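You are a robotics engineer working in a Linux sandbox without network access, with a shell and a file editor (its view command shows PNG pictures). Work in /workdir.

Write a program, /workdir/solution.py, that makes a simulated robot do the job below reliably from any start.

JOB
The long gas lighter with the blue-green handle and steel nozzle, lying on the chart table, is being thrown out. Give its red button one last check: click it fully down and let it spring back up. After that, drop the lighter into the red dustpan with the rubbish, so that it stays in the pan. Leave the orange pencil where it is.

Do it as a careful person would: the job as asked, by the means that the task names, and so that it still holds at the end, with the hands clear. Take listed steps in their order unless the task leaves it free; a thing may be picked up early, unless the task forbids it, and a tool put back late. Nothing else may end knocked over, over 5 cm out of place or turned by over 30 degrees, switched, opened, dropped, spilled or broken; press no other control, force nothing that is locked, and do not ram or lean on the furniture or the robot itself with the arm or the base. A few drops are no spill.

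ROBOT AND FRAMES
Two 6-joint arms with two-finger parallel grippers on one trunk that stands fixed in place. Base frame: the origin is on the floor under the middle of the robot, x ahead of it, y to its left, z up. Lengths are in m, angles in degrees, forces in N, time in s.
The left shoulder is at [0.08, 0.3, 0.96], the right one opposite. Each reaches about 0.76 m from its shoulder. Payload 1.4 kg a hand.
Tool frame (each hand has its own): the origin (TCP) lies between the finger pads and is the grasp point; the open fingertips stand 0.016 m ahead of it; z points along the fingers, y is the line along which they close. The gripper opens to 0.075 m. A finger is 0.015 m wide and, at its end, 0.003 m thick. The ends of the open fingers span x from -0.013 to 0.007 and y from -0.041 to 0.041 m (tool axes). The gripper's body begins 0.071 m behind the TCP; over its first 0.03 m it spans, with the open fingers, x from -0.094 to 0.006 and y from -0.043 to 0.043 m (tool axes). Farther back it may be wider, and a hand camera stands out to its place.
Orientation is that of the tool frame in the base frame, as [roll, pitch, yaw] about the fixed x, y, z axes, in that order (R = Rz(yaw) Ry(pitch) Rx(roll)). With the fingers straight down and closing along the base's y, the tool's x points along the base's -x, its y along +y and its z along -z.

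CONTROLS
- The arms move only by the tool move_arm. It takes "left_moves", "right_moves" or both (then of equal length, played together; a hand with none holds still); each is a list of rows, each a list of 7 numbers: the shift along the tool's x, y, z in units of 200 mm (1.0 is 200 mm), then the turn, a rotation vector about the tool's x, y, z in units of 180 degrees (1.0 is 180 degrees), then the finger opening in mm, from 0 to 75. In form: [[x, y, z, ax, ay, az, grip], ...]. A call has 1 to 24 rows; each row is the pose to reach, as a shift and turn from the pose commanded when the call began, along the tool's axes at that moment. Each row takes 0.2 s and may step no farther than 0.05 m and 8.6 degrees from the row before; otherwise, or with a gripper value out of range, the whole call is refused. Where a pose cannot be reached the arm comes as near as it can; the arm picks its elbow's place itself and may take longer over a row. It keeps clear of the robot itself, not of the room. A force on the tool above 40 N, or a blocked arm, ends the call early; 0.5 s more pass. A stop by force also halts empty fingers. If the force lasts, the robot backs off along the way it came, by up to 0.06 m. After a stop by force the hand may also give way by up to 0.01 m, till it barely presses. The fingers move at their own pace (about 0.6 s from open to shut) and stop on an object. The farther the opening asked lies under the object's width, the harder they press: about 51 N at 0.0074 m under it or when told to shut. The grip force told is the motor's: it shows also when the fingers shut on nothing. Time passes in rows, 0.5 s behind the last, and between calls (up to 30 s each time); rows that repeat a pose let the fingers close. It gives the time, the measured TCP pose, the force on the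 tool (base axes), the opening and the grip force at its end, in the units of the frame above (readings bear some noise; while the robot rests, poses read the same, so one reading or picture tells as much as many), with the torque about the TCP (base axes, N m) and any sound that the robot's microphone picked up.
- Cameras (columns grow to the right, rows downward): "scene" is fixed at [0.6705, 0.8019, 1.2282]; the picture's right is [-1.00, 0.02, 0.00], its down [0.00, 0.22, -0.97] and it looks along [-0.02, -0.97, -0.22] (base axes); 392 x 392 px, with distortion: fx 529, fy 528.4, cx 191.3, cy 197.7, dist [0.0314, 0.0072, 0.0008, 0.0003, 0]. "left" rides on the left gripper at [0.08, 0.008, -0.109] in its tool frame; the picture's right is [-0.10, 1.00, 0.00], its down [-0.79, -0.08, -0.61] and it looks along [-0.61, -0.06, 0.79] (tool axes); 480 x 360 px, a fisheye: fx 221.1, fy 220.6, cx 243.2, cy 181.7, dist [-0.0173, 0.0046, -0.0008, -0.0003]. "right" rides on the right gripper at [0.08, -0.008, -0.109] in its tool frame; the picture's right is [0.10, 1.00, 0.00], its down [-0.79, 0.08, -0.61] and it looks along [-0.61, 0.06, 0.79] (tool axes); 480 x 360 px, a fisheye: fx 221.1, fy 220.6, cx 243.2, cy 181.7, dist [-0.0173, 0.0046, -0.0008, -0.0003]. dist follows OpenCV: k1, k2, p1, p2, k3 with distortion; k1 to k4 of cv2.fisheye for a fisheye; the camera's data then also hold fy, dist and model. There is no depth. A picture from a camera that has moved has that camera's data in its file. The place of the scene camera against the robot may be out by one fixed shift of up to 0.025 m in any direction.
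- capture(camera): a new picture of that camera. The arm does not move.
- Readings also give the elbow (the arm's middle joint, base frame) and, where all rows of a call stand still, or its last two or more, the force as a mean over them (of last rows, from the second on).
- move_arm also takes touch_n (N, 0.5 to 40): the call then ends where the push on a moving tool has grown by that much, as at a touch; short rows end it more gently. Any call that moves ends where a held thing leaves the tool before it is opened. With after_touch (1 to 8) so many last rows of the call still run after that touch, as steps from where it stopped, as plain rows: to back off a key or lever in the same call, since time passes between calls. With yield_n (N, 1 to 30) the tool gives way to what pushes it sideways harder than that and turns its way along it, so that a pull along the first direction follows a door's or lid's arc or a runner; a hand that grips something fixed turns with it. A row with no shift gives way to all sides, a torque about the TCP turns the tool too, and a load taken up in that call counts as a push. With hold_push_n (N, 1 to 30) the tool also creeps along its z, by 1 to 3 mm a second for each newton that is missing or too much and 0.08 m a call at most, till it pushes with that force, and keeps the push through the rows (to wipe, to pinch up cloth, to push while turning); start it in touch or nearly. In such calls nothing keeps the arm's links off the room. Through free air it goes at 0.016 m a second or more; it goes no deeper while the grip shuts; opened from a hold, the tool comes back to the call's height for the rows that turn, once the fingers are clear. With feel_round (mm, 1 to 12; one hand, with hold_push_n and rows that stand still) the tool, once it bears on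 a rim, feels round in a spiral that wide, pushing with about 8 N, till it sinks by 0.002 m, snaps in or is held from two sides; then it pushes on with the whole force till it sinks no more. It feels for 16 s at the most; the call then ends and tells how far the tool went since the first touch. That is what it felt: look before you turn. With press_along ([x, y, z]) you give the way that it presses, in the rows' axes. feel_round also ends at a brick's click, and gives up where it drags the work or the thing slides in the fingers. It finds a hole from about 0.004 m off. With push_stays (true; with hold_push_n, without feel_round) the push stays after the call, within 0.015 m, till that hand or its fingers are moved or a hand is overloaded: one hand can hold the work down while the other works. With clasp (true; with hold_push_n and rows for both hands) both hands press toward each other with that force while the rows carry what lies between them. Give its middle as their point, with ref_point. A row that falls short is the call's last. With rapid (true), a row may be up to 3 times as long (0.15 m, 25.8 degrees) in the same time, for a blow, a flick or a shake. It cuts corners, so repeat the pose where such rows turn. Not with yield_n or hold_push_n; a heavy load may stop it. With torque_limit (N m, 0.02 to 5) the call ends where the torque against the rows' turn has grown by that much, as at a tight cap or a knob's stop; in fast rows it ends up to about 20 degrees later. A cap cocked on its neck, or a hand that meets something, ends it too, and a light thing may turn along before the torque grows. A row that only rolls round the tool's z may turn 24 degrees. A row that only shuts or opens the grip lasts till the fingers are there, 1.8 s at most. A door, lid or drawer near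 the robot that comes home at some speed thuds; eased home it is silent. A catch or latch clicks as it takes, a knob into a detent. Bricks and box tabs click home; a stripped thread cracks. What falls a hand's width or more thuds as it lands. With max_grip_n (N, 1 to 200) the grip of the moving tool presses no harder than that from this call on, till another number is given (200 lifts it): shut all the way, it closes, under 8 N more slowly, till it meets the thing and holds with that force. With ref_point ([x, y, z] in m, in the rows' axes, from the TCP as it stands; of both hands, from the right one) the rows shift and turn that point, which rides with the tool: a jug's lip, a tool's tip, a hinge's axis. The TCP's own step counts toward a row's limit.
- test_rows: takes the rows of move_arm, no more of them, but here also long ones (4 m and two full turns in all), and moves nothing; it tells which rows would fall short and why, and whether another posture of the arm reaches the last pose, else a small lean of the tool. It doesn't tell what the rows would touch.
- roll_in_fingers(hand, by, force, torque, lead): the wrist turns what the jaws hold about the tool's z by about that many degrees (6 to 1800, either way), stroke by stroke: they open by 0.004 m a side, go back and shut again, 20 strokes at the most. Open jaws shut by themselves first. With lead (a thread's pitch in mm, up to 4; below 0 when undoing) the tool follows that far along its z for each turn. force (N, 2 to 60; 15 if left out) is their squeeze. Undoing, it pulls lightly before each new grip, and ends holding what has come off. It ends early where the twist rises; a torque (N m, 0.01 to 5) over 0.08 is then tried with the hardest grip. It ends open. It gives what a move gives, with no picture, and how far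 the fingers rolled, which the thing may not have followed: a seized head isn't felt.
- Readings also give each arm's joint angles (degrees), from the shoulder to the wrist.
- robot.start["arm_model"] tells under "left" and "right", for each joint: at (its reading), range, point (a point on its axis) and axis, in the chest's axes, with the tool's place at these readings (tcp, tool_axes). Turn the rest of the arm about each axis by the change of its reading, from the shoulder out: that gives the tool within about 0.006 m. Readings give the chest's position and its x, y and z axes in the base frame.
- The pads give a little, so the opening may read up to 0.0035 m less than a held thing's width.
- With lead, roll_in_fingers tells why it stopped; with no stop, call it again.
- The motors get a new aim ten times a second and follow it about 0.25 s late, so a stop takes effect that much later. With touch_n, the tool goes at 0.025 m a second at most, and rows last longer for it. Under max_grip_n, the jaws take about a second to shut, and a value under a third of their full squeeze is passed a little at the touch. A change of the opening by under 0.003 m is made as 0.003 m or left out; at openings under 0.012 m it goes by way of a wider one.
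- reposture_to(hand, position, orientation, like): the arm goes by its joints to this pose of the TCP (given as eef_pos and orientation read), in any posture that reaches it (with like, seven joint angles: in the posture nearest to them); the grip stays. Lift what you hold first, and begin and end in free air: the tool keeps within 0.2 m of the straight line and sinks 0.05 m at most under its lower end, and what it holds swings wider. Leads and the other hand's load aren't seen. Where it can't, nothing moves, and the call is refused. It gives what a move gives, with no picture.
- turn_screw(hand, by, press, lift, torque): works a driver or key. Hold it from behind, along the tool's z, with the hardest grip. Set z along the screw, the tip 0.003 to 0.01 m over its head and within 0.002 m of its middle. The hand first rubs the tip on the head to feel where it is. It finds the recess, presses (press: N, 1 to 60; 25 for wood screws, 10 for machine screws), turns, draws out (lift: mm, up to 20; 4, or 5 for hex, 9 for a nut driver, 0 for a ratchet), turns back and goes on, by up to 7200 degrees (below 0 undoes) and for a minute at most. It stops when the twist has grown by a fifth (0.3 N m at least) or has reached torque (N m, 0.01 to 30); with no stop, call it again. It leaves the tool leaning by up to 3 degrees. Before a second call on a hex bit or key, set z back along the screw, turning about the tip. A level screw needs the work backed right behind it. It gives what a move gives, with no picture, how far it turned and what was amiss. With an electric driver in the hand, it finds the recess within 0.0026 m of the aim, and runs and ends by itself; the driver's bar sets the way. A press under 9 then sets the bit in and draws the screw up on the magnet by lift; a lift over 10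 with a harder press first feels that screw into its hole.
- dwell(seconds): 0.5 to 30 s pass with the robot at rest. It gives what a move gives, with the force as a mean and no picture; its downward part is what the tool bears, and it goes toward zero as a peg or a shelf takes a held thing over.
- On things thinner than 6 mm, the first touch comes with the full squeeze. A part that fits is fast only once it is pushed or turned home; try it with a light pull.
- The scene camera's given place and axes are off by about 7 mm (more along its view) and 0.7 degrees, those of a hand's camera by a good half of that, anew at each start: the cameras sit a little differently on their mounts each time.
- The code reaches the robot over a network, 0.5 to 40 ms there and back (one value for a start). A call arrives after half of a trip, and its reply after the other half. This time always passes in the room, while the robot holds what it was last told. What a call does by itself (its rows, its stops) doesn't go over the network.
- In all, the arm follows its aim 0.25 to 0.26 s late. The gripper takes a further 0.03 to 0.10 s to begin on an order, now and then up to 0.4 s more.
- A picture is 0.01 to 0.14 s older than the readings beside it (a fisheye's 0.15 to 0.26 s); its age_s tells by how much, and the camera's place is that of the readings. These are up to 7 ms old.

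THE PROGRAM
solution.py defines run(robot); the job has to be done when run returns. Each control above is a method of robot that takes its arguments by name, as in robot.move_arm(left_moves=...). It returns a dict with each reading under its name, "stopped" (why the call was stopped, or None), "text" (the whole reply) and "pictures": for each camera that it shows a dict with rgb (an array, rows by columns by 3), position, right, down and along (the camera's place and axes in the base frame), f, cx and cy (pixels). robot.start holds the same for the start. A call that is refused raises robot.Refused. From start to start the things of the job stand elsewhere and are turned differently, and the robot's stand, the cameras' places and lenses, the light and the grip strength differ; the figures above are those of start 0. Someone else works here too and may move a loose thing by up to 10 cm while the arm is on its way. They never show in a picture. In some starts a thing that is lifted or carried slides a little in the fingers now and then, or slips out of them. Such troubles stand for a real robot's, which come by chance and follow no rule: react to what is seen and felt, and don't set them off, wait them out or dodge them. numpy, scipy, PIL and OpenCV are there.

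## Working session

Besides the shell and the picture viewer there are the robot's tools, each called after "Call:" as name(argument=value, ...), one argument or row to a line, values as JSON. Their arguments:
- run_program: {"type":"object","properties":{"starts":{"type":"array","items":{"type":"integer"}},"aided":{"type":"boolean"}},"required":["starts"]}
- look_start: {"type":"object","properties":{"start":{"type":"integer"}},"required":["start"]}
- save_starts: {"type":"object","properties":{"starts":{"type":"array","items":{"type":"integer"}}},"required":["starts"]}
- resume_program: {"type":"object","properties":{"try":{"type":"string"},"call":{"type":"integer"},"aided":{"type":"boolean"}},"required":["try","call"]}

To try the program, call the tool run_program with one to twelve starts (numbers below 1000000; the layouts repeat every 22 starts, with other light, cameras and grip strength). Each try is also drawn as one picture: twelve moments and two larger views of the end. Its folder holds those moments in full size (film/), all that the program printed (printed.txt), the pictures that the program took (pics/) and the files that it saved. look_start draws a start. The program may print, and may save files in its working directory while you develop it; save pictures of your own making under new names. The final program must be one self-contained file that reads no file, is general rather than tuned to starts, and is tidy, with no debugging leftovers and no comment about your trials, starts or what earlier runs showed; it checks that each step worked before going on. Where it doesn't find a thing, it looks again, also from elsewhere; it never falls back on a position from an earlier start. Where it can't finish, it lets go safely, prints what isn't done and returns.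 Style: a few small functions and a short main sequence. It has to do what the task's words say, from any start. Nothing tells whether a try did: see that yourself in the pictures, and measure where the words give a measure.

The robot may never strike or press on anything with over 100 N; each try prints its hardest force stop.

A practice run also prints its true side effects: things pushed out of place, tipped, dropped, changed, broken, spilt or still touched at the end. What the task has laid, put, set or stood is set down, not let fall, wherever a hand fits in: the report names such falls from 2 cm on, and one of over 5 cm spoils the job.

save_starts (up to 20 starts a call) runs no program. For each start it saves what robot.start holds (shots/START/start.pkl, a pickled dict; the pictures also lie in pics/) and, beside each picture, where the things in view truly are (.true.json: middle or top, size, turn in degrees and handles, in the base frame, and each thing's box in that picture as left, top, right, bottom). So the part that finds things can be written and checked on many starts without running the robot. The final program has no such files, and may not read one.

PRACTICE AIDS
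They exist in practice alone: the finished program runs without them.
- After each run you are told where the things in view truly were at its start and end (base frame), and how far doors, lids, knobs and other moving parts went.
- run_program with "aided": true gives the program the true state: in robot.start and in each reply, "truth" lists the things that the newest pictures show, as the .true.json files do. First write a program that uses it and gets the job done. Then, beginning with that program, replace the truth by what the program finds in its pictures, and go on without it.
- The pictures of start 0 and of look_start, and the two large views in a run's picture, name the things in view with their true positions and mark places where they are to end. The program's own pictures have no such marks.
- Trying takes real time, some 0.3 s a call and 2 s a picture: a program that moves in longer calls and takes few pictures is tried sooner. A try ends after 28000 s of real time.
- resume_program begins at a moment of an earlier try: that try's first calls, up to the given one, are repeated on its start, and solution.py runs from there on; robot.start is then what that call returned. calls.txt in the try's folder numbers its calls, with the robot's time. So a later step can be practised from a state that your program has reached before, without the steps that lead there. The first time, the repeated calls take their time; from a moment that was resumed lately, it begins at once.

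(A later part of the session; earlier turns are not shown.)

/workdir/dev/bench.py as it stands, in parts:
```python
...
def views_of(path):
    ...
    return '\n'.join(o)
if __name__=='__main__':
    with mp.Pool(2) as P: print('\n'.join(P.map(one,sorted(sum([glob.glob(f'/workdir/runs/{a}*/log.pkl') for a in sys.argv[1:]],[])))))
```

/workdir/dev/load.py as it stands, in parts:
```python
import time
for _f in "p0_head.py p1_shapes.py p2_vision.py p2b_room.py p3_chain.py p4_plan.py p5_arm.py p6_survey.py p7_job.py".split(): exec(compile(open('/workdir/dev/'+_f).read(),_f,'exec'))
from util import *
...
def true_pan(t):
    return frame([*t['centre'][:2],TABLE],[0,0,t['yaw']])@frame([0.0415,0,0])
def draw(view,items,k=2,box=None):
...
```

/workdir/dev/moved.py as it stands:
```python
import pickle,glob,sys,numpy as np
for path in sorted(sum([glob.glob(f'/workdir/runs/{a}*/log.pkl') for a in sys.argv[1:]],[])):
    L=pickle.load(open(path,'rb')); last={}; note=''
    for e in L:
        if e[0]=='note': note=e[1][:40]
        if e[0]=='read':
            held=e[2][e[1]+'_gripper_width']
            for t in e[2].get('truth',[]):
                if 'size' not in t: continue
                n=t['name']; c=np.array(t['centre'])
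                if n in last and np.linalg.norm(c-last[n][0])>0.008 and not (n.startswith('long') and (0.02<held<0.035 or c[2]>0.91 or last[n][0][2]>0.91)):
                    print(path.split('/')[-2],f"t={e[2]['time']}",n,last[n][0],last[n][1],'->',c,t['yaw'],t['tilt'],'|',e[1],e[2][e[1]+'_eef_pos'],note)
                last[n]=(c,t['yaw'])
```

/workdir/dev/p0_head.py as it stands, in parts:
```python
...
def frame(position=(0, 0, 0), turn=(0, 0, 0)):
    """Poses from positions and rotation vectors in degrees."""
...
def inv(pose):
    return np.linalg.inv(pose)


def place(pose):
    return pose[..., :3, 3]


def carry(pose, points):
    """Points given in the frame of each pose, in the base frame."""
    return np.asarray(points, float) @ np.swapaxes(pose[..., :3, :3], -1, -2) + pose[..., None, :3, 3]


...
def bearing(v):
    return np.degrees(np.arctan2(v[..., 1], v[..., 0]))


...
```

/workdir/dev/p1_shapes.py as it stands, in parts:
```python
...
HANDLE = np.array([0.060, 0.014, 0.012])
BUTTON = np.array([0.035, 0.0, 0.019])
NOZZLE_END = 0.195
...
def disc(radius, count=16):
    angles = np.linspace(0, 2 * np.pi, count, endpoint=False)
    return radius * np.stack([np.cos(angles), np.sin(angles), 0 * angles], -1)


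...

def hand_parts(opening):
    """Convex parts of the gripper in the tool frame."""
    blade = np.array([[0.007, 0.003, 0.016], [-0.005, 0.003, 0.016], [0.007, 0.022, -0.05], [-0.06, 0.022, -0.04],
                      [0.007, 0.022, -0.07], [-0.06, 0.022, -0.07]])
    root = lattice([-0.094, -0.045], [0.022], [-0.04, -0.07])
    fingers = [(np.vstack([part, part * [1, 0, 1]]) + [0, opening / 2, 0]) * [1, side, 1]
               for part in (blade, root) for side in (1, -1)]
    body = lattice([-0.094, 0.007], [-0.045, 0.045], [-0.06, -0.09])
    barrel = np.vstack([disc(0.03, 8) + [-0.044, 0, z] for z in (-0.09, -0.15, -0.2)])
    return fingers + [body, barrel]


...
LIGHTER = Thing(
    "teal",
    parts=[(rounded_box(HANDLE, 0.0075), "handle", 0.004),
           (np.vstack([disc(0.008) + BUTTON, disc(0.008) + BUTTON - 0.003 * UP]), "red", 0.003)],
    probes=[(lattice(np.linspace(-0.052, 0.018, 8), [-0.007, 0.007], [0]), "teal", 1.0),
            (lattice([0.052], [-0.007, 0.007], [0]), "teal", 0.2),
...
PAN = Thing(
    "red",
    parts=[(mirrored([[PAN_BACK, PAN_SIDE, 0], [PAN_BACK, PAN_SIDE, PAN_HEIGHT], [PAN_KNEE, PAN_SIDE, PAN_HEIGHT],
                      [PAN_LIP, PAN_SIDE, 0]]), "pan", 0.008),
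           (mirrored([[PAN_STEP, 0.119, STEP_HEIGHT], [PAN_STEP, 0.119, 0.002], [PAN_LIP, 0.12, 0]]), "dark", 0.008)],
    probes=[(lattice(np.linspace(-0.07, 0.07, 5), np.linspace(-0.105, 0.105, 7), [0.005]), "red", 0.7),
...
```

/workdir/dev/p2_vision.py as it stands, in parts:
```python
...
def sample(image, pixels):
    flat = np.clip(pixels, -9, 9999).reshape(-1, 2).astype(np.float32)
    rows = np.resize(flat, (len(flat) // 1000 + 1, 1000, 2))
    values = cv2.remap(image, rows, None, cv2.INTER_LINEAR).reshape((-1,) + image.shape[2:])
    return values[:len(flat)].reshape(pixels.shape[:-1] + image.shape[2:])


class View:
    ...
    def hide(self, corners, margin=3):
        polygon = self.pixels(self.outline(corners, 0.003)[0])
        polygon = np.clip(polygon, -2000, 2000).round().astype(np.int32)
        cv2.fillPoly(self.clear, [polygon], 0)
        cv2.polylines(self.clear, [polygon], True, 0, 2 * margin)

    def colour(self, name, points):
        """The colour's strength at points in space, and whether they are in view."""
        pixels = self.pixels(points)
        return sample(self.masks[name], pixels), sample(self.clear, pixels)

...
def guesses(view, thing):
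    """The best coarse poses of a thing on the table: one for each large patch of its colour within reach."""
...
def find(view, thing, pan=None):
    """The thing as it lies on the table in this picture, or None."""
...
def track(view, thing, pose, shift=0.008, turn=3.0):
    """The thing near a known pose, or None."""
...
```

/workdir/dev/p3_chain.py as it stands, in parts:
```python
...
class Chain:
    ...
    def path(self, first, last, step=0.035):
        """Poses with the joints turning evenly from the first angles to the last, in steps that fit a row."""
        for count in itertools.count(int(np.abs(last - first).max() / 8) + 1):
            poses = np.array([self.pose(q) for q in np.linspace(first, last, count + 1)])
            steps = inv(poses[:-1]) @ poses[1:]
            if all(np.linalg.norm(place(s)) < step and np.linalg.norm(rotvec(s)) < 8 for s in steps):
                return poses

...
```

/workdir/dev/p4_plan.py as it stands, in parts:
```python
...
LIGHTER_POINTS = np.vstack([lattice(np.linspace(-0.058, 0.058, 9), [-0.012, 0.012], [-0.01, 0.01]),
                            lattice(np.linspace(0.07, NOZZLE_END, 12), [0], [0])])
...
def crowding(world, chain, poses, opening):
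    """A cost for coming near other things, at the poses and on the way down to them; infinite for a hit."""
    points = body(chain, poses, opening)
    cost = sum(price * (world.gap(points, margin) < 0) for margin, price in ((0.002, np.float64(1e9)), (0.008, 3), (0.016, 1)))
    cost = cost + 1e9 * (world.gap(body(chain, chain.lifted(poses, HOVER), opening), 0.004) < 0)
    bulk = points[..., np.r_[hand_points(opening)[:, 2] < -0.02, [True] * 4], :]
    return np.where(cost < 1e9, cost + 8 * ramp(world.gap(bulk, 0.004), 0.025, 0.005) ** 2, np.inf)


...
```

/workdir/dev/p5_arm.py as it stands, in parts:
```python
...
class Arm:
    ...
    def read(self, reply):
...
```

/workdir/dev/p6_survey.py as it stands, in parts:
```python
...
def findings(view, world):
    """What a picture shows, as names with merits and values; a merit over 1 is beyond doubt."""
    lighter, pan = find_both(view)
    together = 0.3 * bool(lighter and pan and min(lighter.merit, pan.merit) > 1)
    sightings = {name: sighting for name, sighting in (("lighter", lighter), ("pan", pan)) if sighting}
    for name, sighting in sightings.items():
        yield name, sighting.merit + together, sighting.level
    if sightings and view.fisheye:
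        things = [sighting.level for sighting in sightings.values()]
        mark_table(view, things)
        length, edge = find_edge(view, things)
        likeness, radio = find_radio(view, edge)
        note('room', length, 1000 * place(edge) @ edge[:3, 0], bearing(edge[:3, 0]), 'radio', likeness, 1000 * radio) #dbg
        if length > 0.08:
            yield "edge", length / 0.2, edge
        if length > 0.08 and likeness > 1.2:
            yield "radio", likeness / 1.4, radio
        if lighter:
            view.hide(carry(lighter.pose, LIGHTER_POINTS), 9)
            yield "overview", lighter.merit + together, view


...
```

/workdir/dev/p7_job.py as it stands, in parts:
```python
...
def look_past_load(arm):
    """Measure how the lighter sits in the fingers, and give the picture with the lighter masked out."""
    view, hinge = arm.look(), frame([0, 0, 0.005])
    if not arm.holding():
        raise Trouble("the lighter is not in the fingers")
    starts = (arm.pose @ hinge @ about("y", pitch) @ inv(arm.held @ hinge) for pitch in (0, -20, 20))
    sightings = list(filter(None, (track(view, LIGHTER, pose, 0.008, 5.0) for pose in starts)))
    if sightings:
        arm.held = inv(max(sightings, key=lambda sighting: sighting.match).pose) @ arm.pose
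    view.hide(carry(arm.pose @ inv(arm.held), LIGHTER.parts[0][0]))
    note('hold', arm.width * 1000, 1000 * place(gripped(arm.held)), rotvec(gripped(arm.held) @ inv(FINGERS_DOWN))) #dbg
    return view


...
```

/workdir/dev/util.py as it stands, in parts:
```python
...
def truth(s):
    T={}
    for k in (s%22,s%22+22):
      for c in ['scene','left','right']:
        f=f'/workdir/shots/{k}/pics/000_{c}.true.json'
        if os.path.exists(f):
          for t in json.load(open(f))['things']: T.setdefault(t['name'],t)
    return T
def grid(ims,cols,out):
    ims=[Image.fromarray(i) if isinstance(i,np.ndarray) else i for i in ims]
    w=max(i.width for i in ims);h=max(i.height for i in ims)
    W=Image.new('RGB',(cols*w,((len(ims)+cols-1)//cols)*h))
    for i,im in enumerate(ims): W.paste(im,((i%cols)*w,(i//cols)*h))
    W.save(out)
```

```bash
cd /workdir/dev && cat > brief.sh <<'EOF'
#!/bin/bash
for d in $(ls -d ../runs/$1*); do echo "== $(basename $d)"; grep -E "${2:-TROUBLE|plan|ON BUTTON|STOPPED|Traceback|Error}" $d/notes.txt | sed 's/spot\/pitch\/roll\/rise //' | cut -c1-130; done
EOF
chmod +x brief.sh; ./brief.sh 009; python moved.py 009 | cut -c1-200
```

```text
== 009_start11
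PRESS plan left 0.89 tilt 6.00 yaw -60.00
ON BUTTON [-1.4 -3.1 -2.1]
CARRY plan left True 8.01 0.41 (7.50 0.00 -10.00 2.00) tilts 18.00 20.51 x 7.16
CARRY plan left True 7.64 0 (7.50 0.00 -10.00 4.00) tilts 17.95 20.47 x 6.38
CARRY plan right False 2.18 0.41 (0.80 0.00 30.00 11.00) tilts 18.00 34.55 x 2.84
CARRY plan right False 1.91 0 (0.80 0.00 30.00 9.00) tilts 15.70 33.52 x -0.95
STOPPED stopped in row 3 (right hand): the held thing left the tool; the commanded pose is now the measured one
TROUBLE the right arm was stopped (stopped in row 3 (right hand): the held thing left the tool; the commanded pose is now the meas
CARRY plan right False 2.32 0.17 (0.80 0.00 40.00 14.00) tilts 9.00 40.83 x -6.10
CARRY plan right False 2.35 0 (0.80 0.00 40.00 16.00) tilts 9.34 40.90 x -5.51
CARRY plan right False 4.56 0 (0.80 -20.00 50.00 25.00) tilts 8.17 49.72 x -3.88
== 009_start2
PRESS plan left 0.16 tilt 6.00 yaw -15.00
PRESS plan left 0.16 tilt 6.00 yaw -15.00
TROUBLE the lighter has moved
PRESS plan left 0.59 tilt 13.40 yaw -16.27
ON BUTTON [-3.8 -2.1  0.5]
CARRY plan left False 9.07 1.47 (0.80 0.00 -70.00 34.00) tilts 19.27 71.02 x 37.16
TROUBLE the lighter is not in the fingers
STOPPED stopped in row 1 (left hand): the held thing left the tool; the commanded pose is now the measured one
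TROUBLE the left arm was stopped (stopped in row 1 (left hand): the held thing left the tool; the commanded pose is now the measur
CARRY plan left False 10.19 2.06 (0.80 0.00 -70.00 34.00) tilts 19.27 71.02 x 37.16
CARRY plan left False 9.07 1.47 (0.80 0.00 -70.00 34.00) tilts 19.27 71.02 x 37.16
CARRY plan left False 8.64 0 (2.00 0.00 -70.00 40.00) tilts 17.90 71.01 x 37.20
CARRY plan left False 6.64 0 (1.50 -10.00 -60.00 15.00) tilts 20.76 58.53 x 38.84
TROUBLE no hand can bring the lighter to the pan
CARRY plan left False 6.34 0 (2.00 -10.00 -60.00 19.00) tilts 20.84 58.54 x 40.31
== 009_start3
PRESS plan right 0.93 tilt 18.00 yaw -15.00
ON BUTTON [ 2.9  2.1 -0.8]
CARRY plan right False 4.28 2.89 (0.80 0.00 30.00 7.00) tilts 30.17 39.50 x 1.82
CARRY plan right False 2.32 0 (0.80 -10.00 30.00 15.00) tilts 25.87 46.24 x -1.50
CARRY plan right False 2.30 0 (0.80 -10.00 30.00 15.00) tilts 25.68 46.10 x -1.27
== 009_start5
PRESS plan left 0.89 tilt 6.00 yaw 60.00
TROUBLE the lighter has moved
PRESS plan left 1.13 tilt 6.00 yaw -75.00
ON BUTTON [-1.5 -3.2 -1.7]
CARRY plan left False 9.46 1.49 (6.40 -10.00 40.00 15.00) tilts 27.00 41.32 x 38.18
CARRY plan left False 7.98 0 (6.40 -10.00 40.00 15.00) tilts 29.11 41.96 x 36.83
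TROUBLE the pan is not where it was
CARRY plan left False 7.23 0 (4.60 -10.00 50.00 15.00) tilts 33.13 51.32 x 40.15
== 009_start6
PRESS plan left 0.09 tilt 6.00 yaw -0.00
ON BUTTON [ 0.2 -0.8 -5.2]
CARRY plan right False 6.88 2.22 (2.20 0.00 40.00 14.00) tilts 36.00 51.70 x 39.11
CARRY plan right False 4.62 0 (2.20 0.00 40.00 13.00) tilts 35.81 51.59 x 39.36
== 009_start8
PRESS plan left 1.27 tilt 8.48 yaw 75.63
TROUBLE the lighter has moved
PRESS plan left 2.05 tilt 18.94 yaw 76.86
ON BUTTON [-1.5 -2.8 -6.7]
CARRY plan left True 16.76 1.65 (15.10 0.00 0.00 0.00) tilts 36.00 36.00 x 9.11
CARRY plan left True 15.10 0 (15.10 0.00 0.00 0.00) tilts 35.74 35.74 x 8.49
CARRY plan right False 14.45 9.49 (0.80 -10.00 10.00 27.00) tilts 40.95 46.96 x -34.11
TROUBLE the right hand is held up
CARRY plan right False 5.70 3.68 (0.80 -10.00 0.00 10.00) tilts 38.28 46.00 x -9.11
CARRY plan right False 11.18 6.83 (1.50 -10.00 0.00 19.00) tilts 40.95 46.00 x -34.11
CARRY plan right False 11.18 6.83 (1.50 -10.00 0.00 19.00) tilts 40.95 46.00 x -34.11
CARRY plan left False 16.73 1.41 (2.30 10.00 60.00 53.00) tilts 18.00 58.54 x -32.16
TROUBLE the lighter is not where it was
CARRY plan right False 9.52 6.13 (1.50 -20.00 0.00 19.00) tilts 40.95 56.00 x -9.11
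CARRY plan right False 3.61 0 (1.50 -20.00 0.00 19.00) tilts 35.32 55.32 x -11.91
CARRY plan right False 3.38 0 (0.80 -10.00 0.00 10.00) tilts 35.32 45.32 x -11.91
009_start2 t=25.0 long gas lighter [0.46  0.179 0.892] 98.0 -> [0.487 0.166 0.892] 100.0 0 | left [0.4737, 0.1437, 0.9612] find teal (1.00 1.00 1.00 1.58 (1.48 0.7
009_start2 t=26.0 long gas lighter [0.487 0.166 0.892] 100.0 -> [0.536 0.143 0.892] 102.0 0 | left [0.4737, 0.1438, 0.9611] settle 0 [-0.1 -0.5 -1.1] slack 16 [2.4 
009_start2 t=88.6 long gas lighter [0.538 0.143 0.901] 104.0 -> [0.538 0.142 0.892] 104.0 0 | left [0.5414, 0.1063, 0.9393] before grip [38.   1.6 10.3] [37.2  0.8 
009_start5 t=59.2 long gas lighter [0.343 0.589 0.892] -123.0 -> [0.311 0.634 0.892] -120.0 0 | left [0.3572, 0.6236, 0.9462] tip 0.04 [29.6 -2.6 54.1] want [34.  -1.
009_start5 t=60.2 long gas lighter [0.311 0.634 0.892] -120.0 -> [0.288 0.666 0.892] -118.0 0 | left [0.3573, 0.6236, 0.9461] settle 0 [-1.2  0.2 -1.5] slack 15 [-2.8
009_start6 t=86.8 long gas lighter [ 0.699 -0.167  0.903] -142.0 -> [ 0.706 -0.177  0.896] -142.0 0 | right [0.7094, -0.1344, 0.9152] settle 2 [ 4.3  2.1 10.7] slack 3 [-6.6 
009_start8 t=38.0 long gas lighter [0.544 0.278 0.892] 169.0 -> [0.586 0.239 0.892] 168.0 0 | left [0.5711, 0.2793, 0.9655] find teal (1.00 1.00 1.00 1.57 (1.47 0.9
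009_start8 t=38.8 long gas lighter [0.586 0.239 0.892] 168.0 -> [0.601 0.226 0.892] 167.0 0 | left [0.5688, 0.279, 0.9594] settle 0 [ 1.5 -0.3  4. ] slack 9 [ 2.  
009_start8 t=230.1 long gas lighter [0.529 0.186 0.892] 91.0 -> [0.502 0.183 0.894] 96.0 90 | right [0.5159, 0.0905, 0.9228] TROUBLE the right hand is held up
```

```bash
cd /workdir/dev && grep -n -A32 "CARRY plan left False 8.64" ../runs/009_start2/notes.txt | cut -c1-150; echo; grep -n -A14 "CARRY plan left False 7.98" ../runs/009_start5/notes.txt | cut -c1-150; echo; grep -n -A28 "CARRY plan right False 14.45" ../runs/009_start8/notes.txt | cut -c1-150
```

```text
102:CARRY plan left False 8.64 0 spot/pitch/roll/rise (2.00 0.00 -70.00 40.00) tilts 17.90 71.01 x 37.20
103-travel left 5 11.42 [-25.   65.6  21.9  18.7 -31.4  95.7]
104-track teal 0.81 0.56 0.68 [-1.  -0.5 -5.9] [-1.3 -2.9  0.5]
105-track teal 0.81 0.56 0.68 [  4.4  -0.8 -18. ] [ -1.2 -22.6   0.8]
106-track teal 0.40 0.63 0.68 [-3.7  0.1 -6.1] [-1.5  0.9 -0.3]
107-hold 27.20 [38.8 -0.  12.7] [ 32.4   0.  177.1]
108-in pan [-44.   40.  134.4] [ 65.6 -10.  -95. ]
109-track red 0.93 0.69 0.77 [-18.7  23.   15.2] [-0.   3.  -1.3]
110-find red (0.93 0.69 0.77 1.03 (0.97 1.30 0) [ 708.  -100.4  880. ] 91.16)
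111-CARRY plan left False 6.64 0 spot/pitch/roll/rise (1.50 -10.00 -60.00 15.00) tilts 20.76 58.53 x 38.84
112-travel left 1 18.00 [-26.1  62.4  20.7  38.7 -32.4 112.1]
113-track teal 0.74 0.55 0.53 [0.3 0.3 0.1] [-0.8 -0.4 -0.7]
114-track teal 0.74 0.55 0.53 [  5.1   0.2 -12. ] [ -1.  -20.2  -0.9]
115-track teal 0.41 0.57 0.63 [-1.1 -0.1 -2.4] [-1.6 -0.  -0.5]
116-hold 27.20 [38.6 -0.  12.3] [ 33.1   0.  176.9]
117-in pan [-25.2  49.3 133. ] [ 83.5   0.8 -92.2]
118-track red 0.84 0.60 0.69 [ 5.3 -7.4 15.6] [0.5 1.1 0.4]
119-find red (0.76 0.96 0.99 0.95 (0.62 5.30 0) [ 872.3 -317.5  880. ] -65.15)
120-TROUBLE no hand can bring the lighter to the pan
121-track teal 0.74 0.55 0.53 [ 0.3 -0.   0.1] [ 0.2 -0.  -0. ]
122-track teal 0.74 0.55 0.53 [  4.8   0.2 -12.1] [  0.5 -19.8  -0.2]
123-track teal 0.38 0.61 0.63 [-1.2  0.1 -4. ] [-0.3 -1.3 -0.2]
124-hold 27.20 [38.3 -0.  12.2] [ 33.2   0.  176.9]
125-find red (0.82 0.61 0.69 0.91 (1.12 1.60 0) [714.5 -94.8 880. ] 91.60)
126-find teal None
127-room 0.06 475.00 42.00 radio 0.00 [1262.7 -543.1  880. ]
128-travel left 12 -50.00 [-26.   56.8  27.7  29.  -32.3 111.8]
129-track teal 0.91 0.56 0.95 [-2.1 -0.1 -1.5] [1.1 0.4 0.9]
130-track teal 0.91 0.56 0.95 [  3.2   0.1 -14.1] [  1.2 -19.3   0.9]
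131-track teal 0.41 0.61 0.74 [-2.4  2.1  3.1] [ 1.6  7.6 -2.2]
132-hold 27.20 [40.3 -0.  13.9] [ 32.5   0.  177. ]
133-find red (0.83 0.76 0.58 1.06 (1.22 1.20 0) [708.6 -98.  880. ] 91.33)
134-find teal None

91:CARRY plan left False 7.98 0 spot/pitch/roll/rise (6.40 -10.00 40.00 15.00) tilts 29.11 41.96 x 36.83
92-travel left 12 2.62 [  22.5   32.    60.2   45.8   26.  -104.1]
93-track teal 0.78 0.63 0.89 [-1.7  0.1 -6.9] [-0.7 -2.9 -0.2]
94-track teal 0.77 0.63 0.89 [  4.    0.  -18.6] [ -0.6 -22.7  -0.1]
95-track teal 0.22 0.88 0.26 [ 2.2  0.9 -7.8] [-0.8 -2.4 -1.3]
96-hold 27.30 [39.2 -0.  13. ] [ 49.7   0.  173. ]
97-in pan [ 56.2   0.5 -62. ] [  97.3    0.9 -107.4]
98-track red 0.54 0.51 0.15 [-4.9 -1.2 -8.9] [15.  -0.3 -1.4]
99-find red None
100-TROUBLE the pan is not where it was
101-track teal 0.77 0.63 0.89 [-0.1  0.  -0.1] [ 0.  -0.1  0. ]
102-track teal 0.75 0.63 0.89 [  4.8   0.1 -12.2] [  0.1 -19.8  -0. ]
103-track teal 0.26 0.83 0.26 [ 3.1 -0.4 -1.2] [-2.6  0.9  0.5]
104-hold 27.30 [39.4 -0.  13. ] [ 49.8   0.  173. ]
105-find red None

124:CARRY plan right False 14.45 9.49 spot/pitch/roll/rise (0.80 -10.00 10.00 27.00) tilts 40.95 46.96 x -34.11
125-travel right 1 17.44 [ 38.2  47.2  33.8  54.7  19.3 -56.9]
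126-find red None
127-find teal (0.79 1.00 0.79 1.27 (1.33 1.50 0) [533.8 126.4 892. ] 94.14)
128-settle 0 [0.8 1.  4.4] slack 22 [0.1 0.4 1.3]
129-settle 1 [ 0.  -0.1 -3. ] slack 22 [0.4 0.8 1.6]
130-settle 2 [-0.6 -0.8 -1.7] slack 22 [-4.5 -3.6 -2. ]
131-track teal 0.72 1.00 0.95 [ 0.3  1.4 -1.1] [-1.7 -0.4 -0.3]
132-tip 0.04 [-25.8  -6.7  38.5] want [-25.5  -2.8   3.5]
133-settle 0 [ 4.3  3.6 10.5] slack 27 [-1.  -1.7  0.1]
134-settle 1 [2.8 3.3 9.9] slack 27 [4.5 3.7 3.4]
135-settle 2 [3.6 3.5 9.4] slack 27 [7.6 4.4 6.3]
136-track teal 0.64 0.88 0.89 [ 4.   0.2 -1.3] [-0.5  1.1  0.4]
137-tip 0.01 [-26.3  -8.7  25.5] want [-25.5  -2.8   3.5]
138-settle 0 [3.  0.3 9.7] slack 25 [-6.6 -5.6  1.4]
139-settle 1 [3.4 0.7 9.7] slack 25 [2.2 1.7 6.9]
140-settle 2 [2.9 1.2 8.9] slack 25 [2.4 1.7 8.6]
141-track teal 0.67 0.89 0.89 [ 0.2  1.  -0.6] [-0.   0.1  0.3]
142-tip 0.01 [-24.8  -8.6  24.8] want [-25.5  -2.8   3.5]
143-settle 0 [ 3.8  2.5 20.3] slack 25 [-2.1 -3.8 10.9]
144-TROUBLE the right hand is held up
145-travel right 1 14.80 [-20.6 -14.3  73.   89.4  -0.    0. ]
146-travel left 1 158.62 [-24.6   4.4  56.2  87.4   0.   -0. ]
147-find red None
148-find teal (0.93 1.00 1.00 1.49 (1.43 0.80 2) [492.3 109.8 894. ] 99.10)
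149-room 0.63 445.00 4.00 radio 1.20 [ 714.4 -395.9  880. ]
150-travel left 1 156.59 [ 20.5 -14.3  72.9  89.4   0.   -0. ]
151-travel right 1 158.62 [30.9  4.4 56.2 87.4 -0.   0. ]
152-find red None
```

```bash
cd /workdir/dev && cat > t22.py <<'EOF'
exec(open('bench.py').read().split("if __name__")[0])
ims=[]
for run,key in eval(sys.argv[1]):
    V=views_of(f'/workdir/runs/{run}/log.pkl')
    for i,v in enumerate(V):
        if any(key in n for n in v.notes):
            print(run,i); ims.append(draw(v,v.fits[:1]+[f for f in v.fits[1:] if f[0] is PAN],2)[:640,40:920]); break
grid(ims,2,'/tmp/z.png')
EOF
python t22.py "[('009_start2','872.3'),('009_start5','track red 0.54'),('009_start8','track teal 0.72 1.00'),('009_start8','track teal 0.64 0.88')]"
```

```text
009_start2 24
009_start5 22
009_start8 27
009_start8 28
```

View /tmp/z.png

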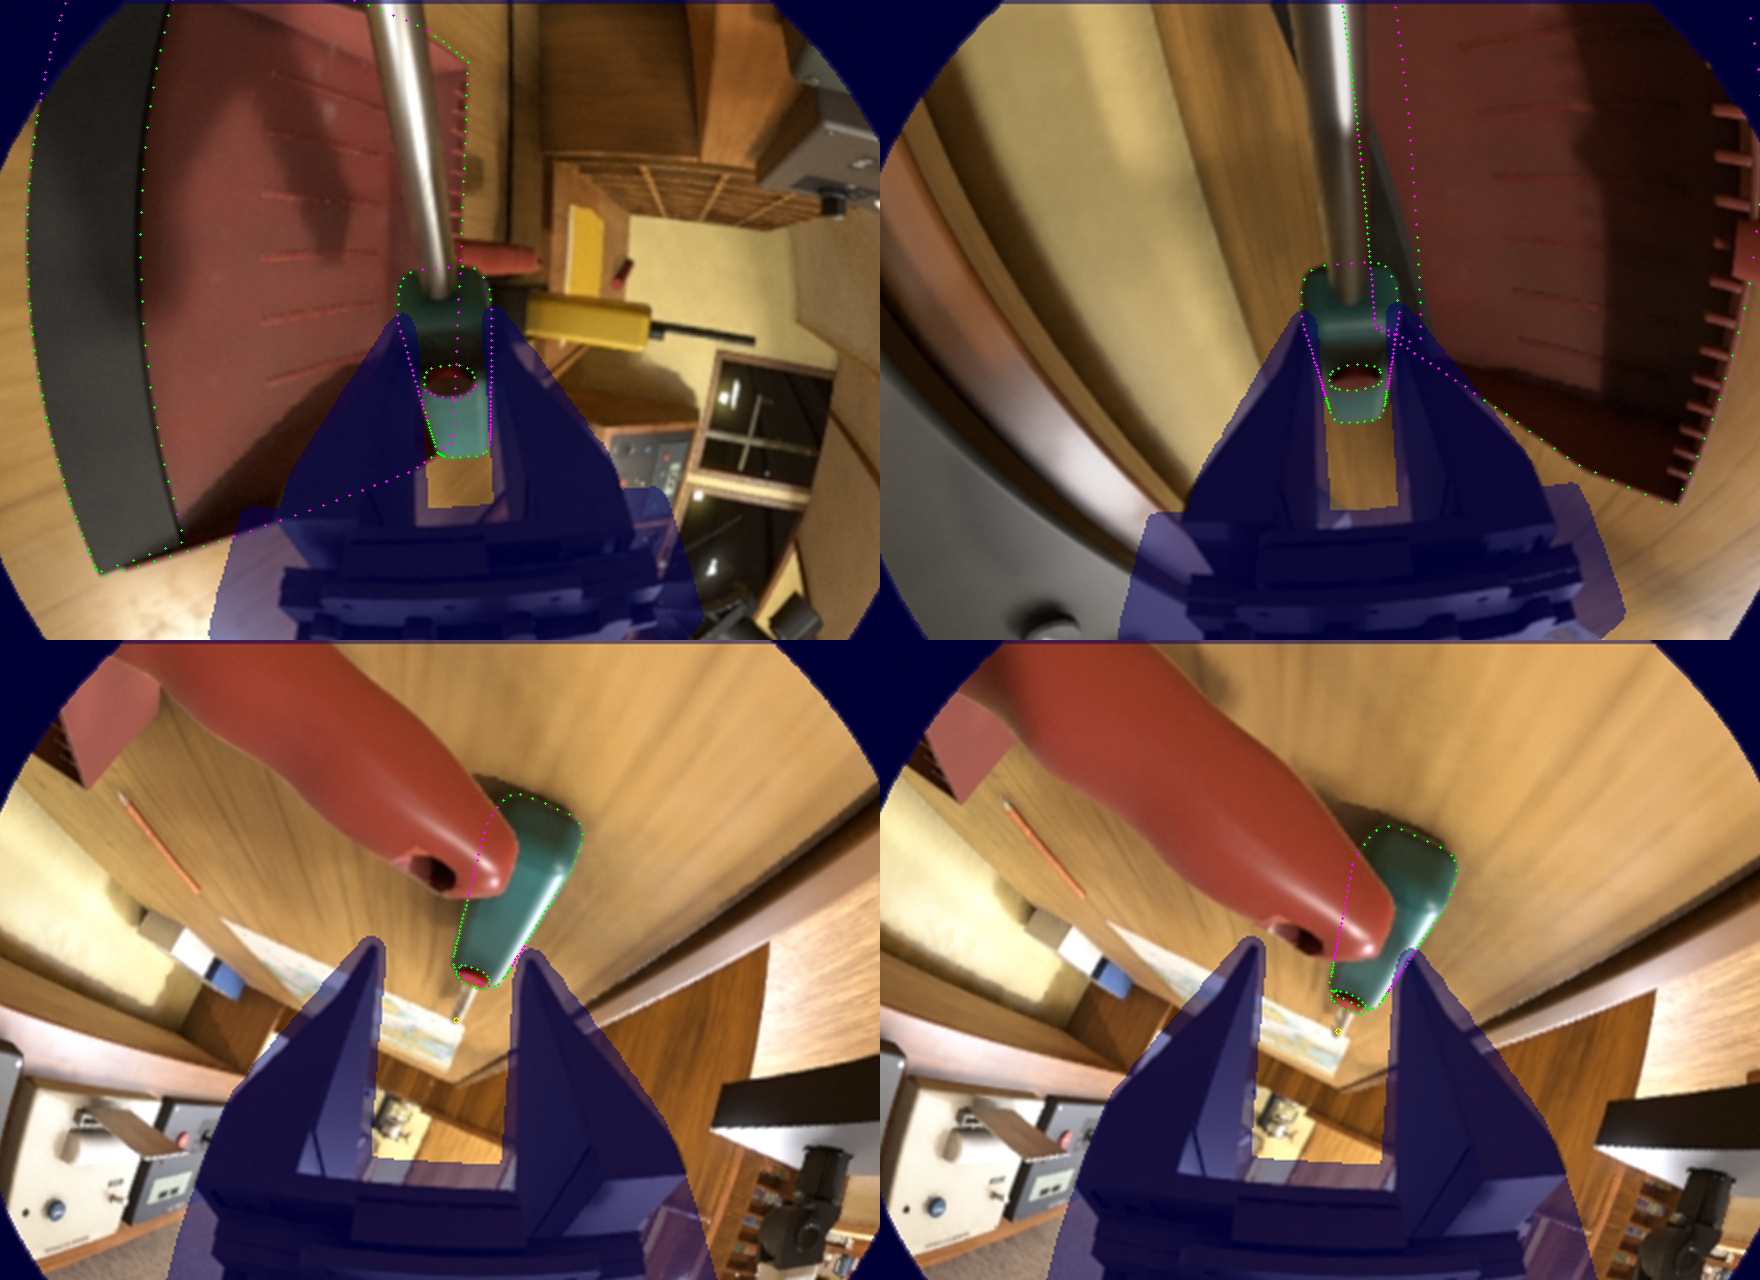

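```bash
cd /workdir/dev && cat > st.py <<'EOF'
import glob,sys,re,numpy as np
np.set_printoptions(precision=1,suppress=True,linewidth=160)
R={}
tips=[];con=[];grip=[];hold=[]
for f in sorted(sum([glob.glob(f'/workdir/runs/{a}*/notes.txt') for a in sys.argv[1:]],[])):
    L=open(f).read().split('\n')
    for i,l in enumerate(L):
        v=[np.array(x.split(),float) for x in re.findall(r'\[([^\]]*)\]',l)] if re.match('settle|tip|CONTACT|before grip|hold',l) else None
        if l.startswith('settle'):
            nxt=next(x for x in L[i:] if not x.startswith('settle'))
            ctx='descend' if nxt.startswith('track') and any(x.startswith('tip') for x in L[i:i+5]) else nxt.split()[0] if nxt else 'end'
            R.setdefault((ctx,int(l.split()[1])),[]).append(v[0])
        if l.startswith('CONTACT'): con.append(np.r_[v[0],v[1][2]])
        if l.startswith('before grip'):
            h=next((x for x in L[i:i+7] if x.startswith('hold')),None)
            grip.append(np.r_[v[0]-v[1],v[2][2],(np.array(re.findall(r'\[([^\]]*)\]',h)[0].split(),float)-v[1])[[0,2]] if h else [np.nan]*2])
for k in sorted(R):
    a=np.array(R[k]); print(k,len(a),'lateral p50/p90/max',np.percentile(np.hypot(a[:,0],a[:,1]),[50,90,100]),'z min/p10/p50/p90/max',np.percentile(a[:,2],[0,10,50,90,100]))
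print('contact\n',np.array(con).T); print('grip err xyz, fz, hold x,z\n',np.array(grip).T)
EOF
python st.py 009
```

```text
('CONTACT', 0) 6 lateral p50/p90/max [0.8 1.2 1.3] z min/p10/p50/p90/max [-3.2 -3.  -2.5  1.6  3.7]
('CONTACT', 1) 5 lateral p50/p90/max [0.8 1.2 1.3] z min/p10/p50/p90/max [-1.7 -1.7 -0.9  3.6  5.2]
('CONTACT', 2) 2 lateral p50/p90/max [1.4 1.5 1.5] z min/p10/p50/p90/max [-4.8 -4.3 -2.2 -0.1  0.4]
('TROUBLE', 0) 1 lateral p50/p90/max [4.5 4.5 4.5] z min/p10/p50/p90/max [20.3 20.3 20.3 20.3 20.3]
('before', 0) 10 lateral p50/p90/max [1.6 2.9 6.7] z min/p10/p50/p90/max [-4.2 -3.8  0.   3.3  4.8]
('before', 1) 8 lateral p50/p90/max [0.9 3.1 6.3] z min/p10/p50/p90/max [-4.1 -2.8 -1.1  0.9  1.2]
('before', 2) 3 lateral p50/p90/max [1.2 3.5 4.1] z min/p10/p50/p90/max [-3.8 -3.4 -1.8 -1.3 -1.2]
('descend', 0) 40 lateral p50/p90/max [1.3 3.1 5.6] z min/p10/p50/p90/max [-8.3 -3.5  1.1  5.4 10.5]
('descend', 1) 27 lateral p50/p90/max [1.  3.4 5.5] z min/p10/p50/p90/max [-6.6 -5.  -2.8  6.3  9.9]
('descend', 2) 20 lateral p50/p90/max [1.1 3.3 5. ] z min/p10/p50/p90/max [-6.6 -3.4  0.6  8.9  9.4]
('track', 0) 3 lateral p50/p90/max [1.2 1.5 1.5] z min/p10/p50/p90/max [-1.5 -1.4 -1.1  3.   4. ]
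('track', 1) 1 lateral p50/p90/max [1. 1. 1.] z min/p10/p50/p90/max [-2.1 -2.1 -2.1 -2.1 -2.1]
('track', 2) 1 lateral p50/p90/max [0.9 0.9 0.9] z min/p10/p50/p90/max [-5. -5. -5. -5. -5.]
('travel', 0) 16 lateral p50/p90/max [1.5 3.6 5.7] z min/p10/p50/p90/max [-4.9 -3.   1.8 10.1 13.7]
('travel', 1) 5 lateral p50/p90/max [0.8 5.3 7.2] z min/p10/p50/p90/max [-7.8 -6.5 -4.   5.9 10. ]
('travel', 2) 2 lateral p50/p90/max [3.4 4.5 4.8] z min/p10/p50/p90/max [-7.3 -5.5  1.7  8.9 10.7]
contact
 [[-1.5 -2.5  0.7  0.  -0.8 -1.7]
 [-0.6 -1.6  2.  -0.4 -1.5 -0.6]
 [ 2.4  2.   2.4  1.   0.5  3.1]
 [ 2.4 -0.4  1.1  2.   2.9  1.8]]
grip err xyz, fz, hold x,z
 [[-0.1 -0.4 -0.6  0.8 -0.5 -0.6  0.7  0.3 -0.7 -2.8]
 [-0.5 -1.1 -1.3  0.8  0.9 -1.2  0.4  0.  -0.2  3.5]
 [-0.9  0.   1.4 -1.8 -0.6 -1.1 -0.1  1.1  0.8  3.4]
 [ 0.6 -2.7 -1.9 -2.9 -1.9 -1.6  0.4 -2.   0.9  2.1]
 [-0.8 -3.7  0.6  nan  0.  -3.3 -1.4  0.3 -0.6 -2.8]
 [-2.1  2.4  6.3  nan -3.4  3.1 -1.3  1.1 -1.2 11.8]]
```

```bash
cd /workdir/dev && python - <<'EOF'
s=open('p1_shapes.py').read()
s=s.replace('''def hand_parts(opening):''','''NOZZLE = np.vstack([disc(0.005, 8)[:, ::-1] + [x, 0, 0] for x in (HANDLE[0], NOZZLE_END)])


def hand_parts(opening):''')
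open('p1_shapes.py','w').write(s)
s=open('p2_vision.py').read()
s=s.replace('''    def colour(self, name, points):''','''    def hide_lighter(self, pose):
        for part in (LIGHTER.parts[0][0], NOZZLE):
            self.hide(carry(pose, part), 8)

    def colour(self, name, points):''')
open('p2_vision.py','w').write(s)
s=open('p6_survey.py').read()
s=s.replace("view.hide(carry(lighter.pose, LIGHTER_POINTS), 9)","view.hide_lighter(lighter.pose)")
open('p6_survey.py','w').write(s)
s=open('p7_job.py').read()
s=s.replace("view.hide(carry(arm.pose @ inv(arm.held), LIGHTER.parts[0][0]))","view.hide_lighter(arm.pose @ inv(arm.held))")
open('p7_job.py','w').write(s)
EOF
cat > t23.py <<'EOF'
exec(open('bench.py').read().split("if __name__")[0])
def one(path):
    o=[]
    for i,v in enumerate(views_of(path)):
        P=[f[1] for f in v.fits if f[0] is PAN]
        if not P or not v.fits[0][0] is LIGHTER: continue
        v.hide_lighter(v.fits[0][1]); T=true_pan(v.truth['dustpan'])
        s=track(v,PAN,T,0.02,4.0); f=find(v,PAN); g=guesses(v,PAN)
        d=lambda a:(1000*np.linalg.norm(place(a)[:2]-place(T)[:2])).round()
        o.append(f"{path.split('/')[-2]} {i} track {s and (d(s.pose),round(s.match,2),round(s.seen,2),round(s.detail,2))} find {f and (d(f.pose),round(f.match,2),round(f.seen,2),f.dbg[:2])} guesses {[(round(a,2),d(b),round((bearing(b[:3,0])-bearing(T[:3,0])+180)%360-180)) for a,b,c in g[:2]]}".replace('np.float64','').replace('np.float32',''))
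    return '\n'.join(o)
if __name__=='__main__':
    with mp.Pool(2) as P: print('\n'.join(P.map(one,sorted(sum([glob.glob(f'/workdir/runs/{a}*/log.pkl') for a in sys.argv[1:]],[])))))
EOF
python t23.py 007 008 009 | tr -d '()' | grep .
```

```text
008_start1 13 track 17.0, 0.8, 0.55, 0.24 find None guesses [0.42, 23.0, -32, 0.39, 193.0, 8]
008_start1 14 track 13.0, 0.75, 0.48, 0.14 find None guesses [0.33, 101.0, -92, 0.3, 112.0, -2]
008_start4 14 track 8.0, 0.98, 0.67, 0.94 find 7.0, 0.98, 0.67, 0.71, 2.7 guesses [0.71, 18.0, -10, 0.4, 69.0, -110]
008_start4 15 track 13.0, 0.99, 0.71, 0.96 find 13.0, 0.98, 0.71, 0.78, 2.7 guesses [0.78, 32.0, 0, 0.45, 32.0, -180]
008_start4 16 track 9.0, 0.7, 0.21, 0.0 find None guesses [0.54, 25.0, 160, 0.54, 26.0, -10]
009_start11 24 track 6.0, 0.92, 0.62, 0.69 find 6.0, 0.91, 0.63, 1.05, 0.7 guesses [1.05, 9.0, 0, 0.49, 26.0, 120]
009_start11 25 track 7.0, 0.97, 0.69, 0.89 find 6.0, 0.97, 0.69, 1.24, 0.8 guesses [1.24, 12.0, 0, 0.5, 24.0, -120]
009_start2 23 track 14.0, 0.94, 0.61, 0.77 find 14.0, 0.94, 0.61, 1.04, 1.2 guesses [1.04, 24.0, 2, 0.44, 82.0, 122]
009_start2 24 track 9.0, 0.89, 0.51, 0.69 find 9.0, 0.89, 0.51, 1.12, 1.7 guesses [1.12, 23.0, 2, 0.61, 23.0, -168]
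009_start2 27 track 9.0, 0.91, 0.51, 0.68 find 9.0, 0.89, 0.51, 1.04, 1.6 guesses [1.04, 34.0, 2, 0.63, 24.0, 152]
009_start3 17 track 8.0, 0.88, 0.84, 0.92 find 8.0, 0.88, 0.84, 0.94, 1.1 guesses [0.94, 22.0, -5, 0.4, 25.0, -125]
009_start3 18 track 8.0, 0.9, 0.8, 0.89 find 8.0, 0.9, 0.8, 0.91, 1.1 guesses [0.91, 33.0, -5, 0.4, 18.0, -165]
009_start5 22 track 8.0, 0.9, 0.27, 0.21 find None guesses [0.69, 29.0, -2, 0.58, 68.0, 178]
009_start5 25 track 10.0, 0.97, 0.58, 0.67 find 10.0, 0.97, 0.58, 0.99, 1.0 guesses [0.99, 44.0, -2, 0.6, 44.0, -172]
009_start6 12 track 9.0, 0.89, 0.42, 0.27 find None guesses [0.78, 13.0, 4, 0.68, 28.0, 14]
009_start8 46 track 9.0, 0.85, 0.78, 0.9 find 10.0, 0.84, 0.78, 0.82, 1.8 guesses [0.82, 55.0, 1, 0.57, 76.0, -119]
009_start8 47 track 7.0, 0.74, 0.67, 0.47 find 26.0, 0.67, 0.65, 0.61, 1.8 guesses [0.61, 61.0, 11, 0.4, 30.0, -149]
```

```bash
cd /workdir/dev && cat > t24.py <<'EOF'
exec(open('bench.py').read().split("if __name__")[0])
def one(path):
    o=[]; rng=np.random.default_rng(1)
    for i,v in enumerate(views_of(path)):
        P=[f[1] for f in v.fits if f[0] is PAN]
        if not P or not v.fits[0][0] is LIGHTER: continue
        v.hide_lighter(v.fits[0][1]); T=true_pan(v.truth['dustpan'])
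        d=lambda a:int(1000*np.linalg.norm(place(a)[:2]-place(T)[:2]))
        line=f"{path.split('/')[-2]} {i}"
        for dist in (0.03,0.06,0.1):
            a=rng.uniform(0,6.28); G=T@frame([dist*np.cos(a),dist*np.sin(a),0],[0,0,rng.uniform(-7,7)])
            s=track(v,PAN,G,0.02,4.0); t0=time.time()
            S=[x for x in (track(v,PAN,G@frame(k),0.02,4.0) for k in np.vstack([disc(0.045,6),disc(0.09,12)])) if x]+[s]*bool(s)
            b=max(S,key=lambda x:(x.match-.5)*x.seen,default=None)
            f=lambda s: f'{d(s.pose)} m{s.match:.2f} s{s.seen:.2f}' if s else '-'
            line+=f' | {f(s)} > {f(b)}'
        o.append(line+f' {time.time()-t0:.0f}s')
    return '\n'.join(o)
if __name__=='__main__':
    with mp.Pool(2) as P: print('\n'.join(P.map(one,sorted(sum([glob.glob(f'/workdir/runs/{a}*/log.pkl') for a in sys.argv[1:]],[])))))
EOF
python t24.py 008 009 | grep .
```

```text
008_start1 13 | 16 m0.77 s0.54 > 16 m0.81 s0.54 | - > 16 m0.81 s0.55 | - > 17 m0.82 s0.55 2s
008_start1 14 | 12 m0.75 s0.48 > 12 m0.77 s0.48 | 18 m0.61 s0.47 > 12 m0.76 s0.48 | - > 12 m0.75 s0.48 2s
008_start4 14 | 7 m0.99 s0.67 > 6 m0.99 s0.67 | 18 m0.67 s0.73 > 8 m0.99 s0.67 | 44 m0.78 s0.69 > 8 m0.99 s0.67 2s
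008_start4 15 | 12 m0.98 s0.71 > 12 m0.99 s0.71 | 14 m0.98 s0.71 > 14 m0.99 s0.71 | - > 12 m0.99 s0.71 2s
008_start4 16 | 37 m0.77 s0.22 > 36 m0.82 s0.21 | - > 43 m0.80 s0.22 | - > 49 m0.80 s0.22 1s
009_start11 24 | 6 m0.92 s0.63 > 6 m0.95 s0.62 | 6 m0.92 s0.63 > 6 m0.92 s0.63 | - > 6 m0.95 s0.62 2s
009_start11 25 | 6 m0.97 s0.69 > 6 m0.97 s0.69 | - > 6 m0.97 s0.69 | 6 m0.97 s0.69 > 6 m0.97 s0.69 2s
009_start2 23 | 14 m0.94 s0.61 > 14 m0.94 s0.61 | - > 14 m0.94 s0.61 | - > 14 m0.94 s0.61 1s
009_start2 24 | 9 m0.89 s0.51 > 9 m0.89 s0.51 | 9 m0.89 s0.51 > 9 m0.89 s0.51 | - > 9 m0.89 s0.51 1s
009_start2 27 | 9 m0.90 s0.51 > 9 m0.90 s0.51 | - > 9 m0.91 s0.51 | - > 9 m0.89 s0.51 1s
009_start3 17 | 7 m0.88 s0.84 > 7 m0.88 s0.84 | 7 m0.88 s0.84 > 7 m0.88 s0.84 | 32 m0.66 s0.87 > 7 m0.90 s0.84 2s
009_start3 18 | 8 m0.90 s0.80 > 8 m0.90 s0.80 | 8 m0.82 s0.81 > 8 m0.90 s0.80 | 4 m0.77 s0.80 > 8 m0.90 s0.81 2s
009_start5 22 | 8 m0.73 s0.25 > 7 m0.90 s0.26 | 10 m0.86 s0.27 > 7 m0.90 s0.26 | - > 8 m0.90 s0.27 2s
009_start5 25 | 9 m0.96 s0.58 > 10 m0.97 s0.58 | 10 m0.97 s0.58 > 10 m0.97 s0.58 | - > 10 m0.97 s0.58 2s
009_start6 12 | 9 m0.87 s0.42 > 9 m0.89 s0.42 | 9 m0.88 s0.43 > 9 m0.89 s0.42 | - > 9 m0.89 s0.42 2s
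009_start8 46 | 9 m0.85 s0.78 > 10 m0.88 s0.77 | 10 m0.86 s0.77 > 11 m0.87 s0.77 | - > 13 m0.88 s0.76 2s
009_start8 47 | 20 m0.65 s0.68 > 6 m0.76 s0.67 | 25 m0.72 s0.66 > 6 m0.73 s0.67 | - > 6 m0.75 s0.67 2s
```

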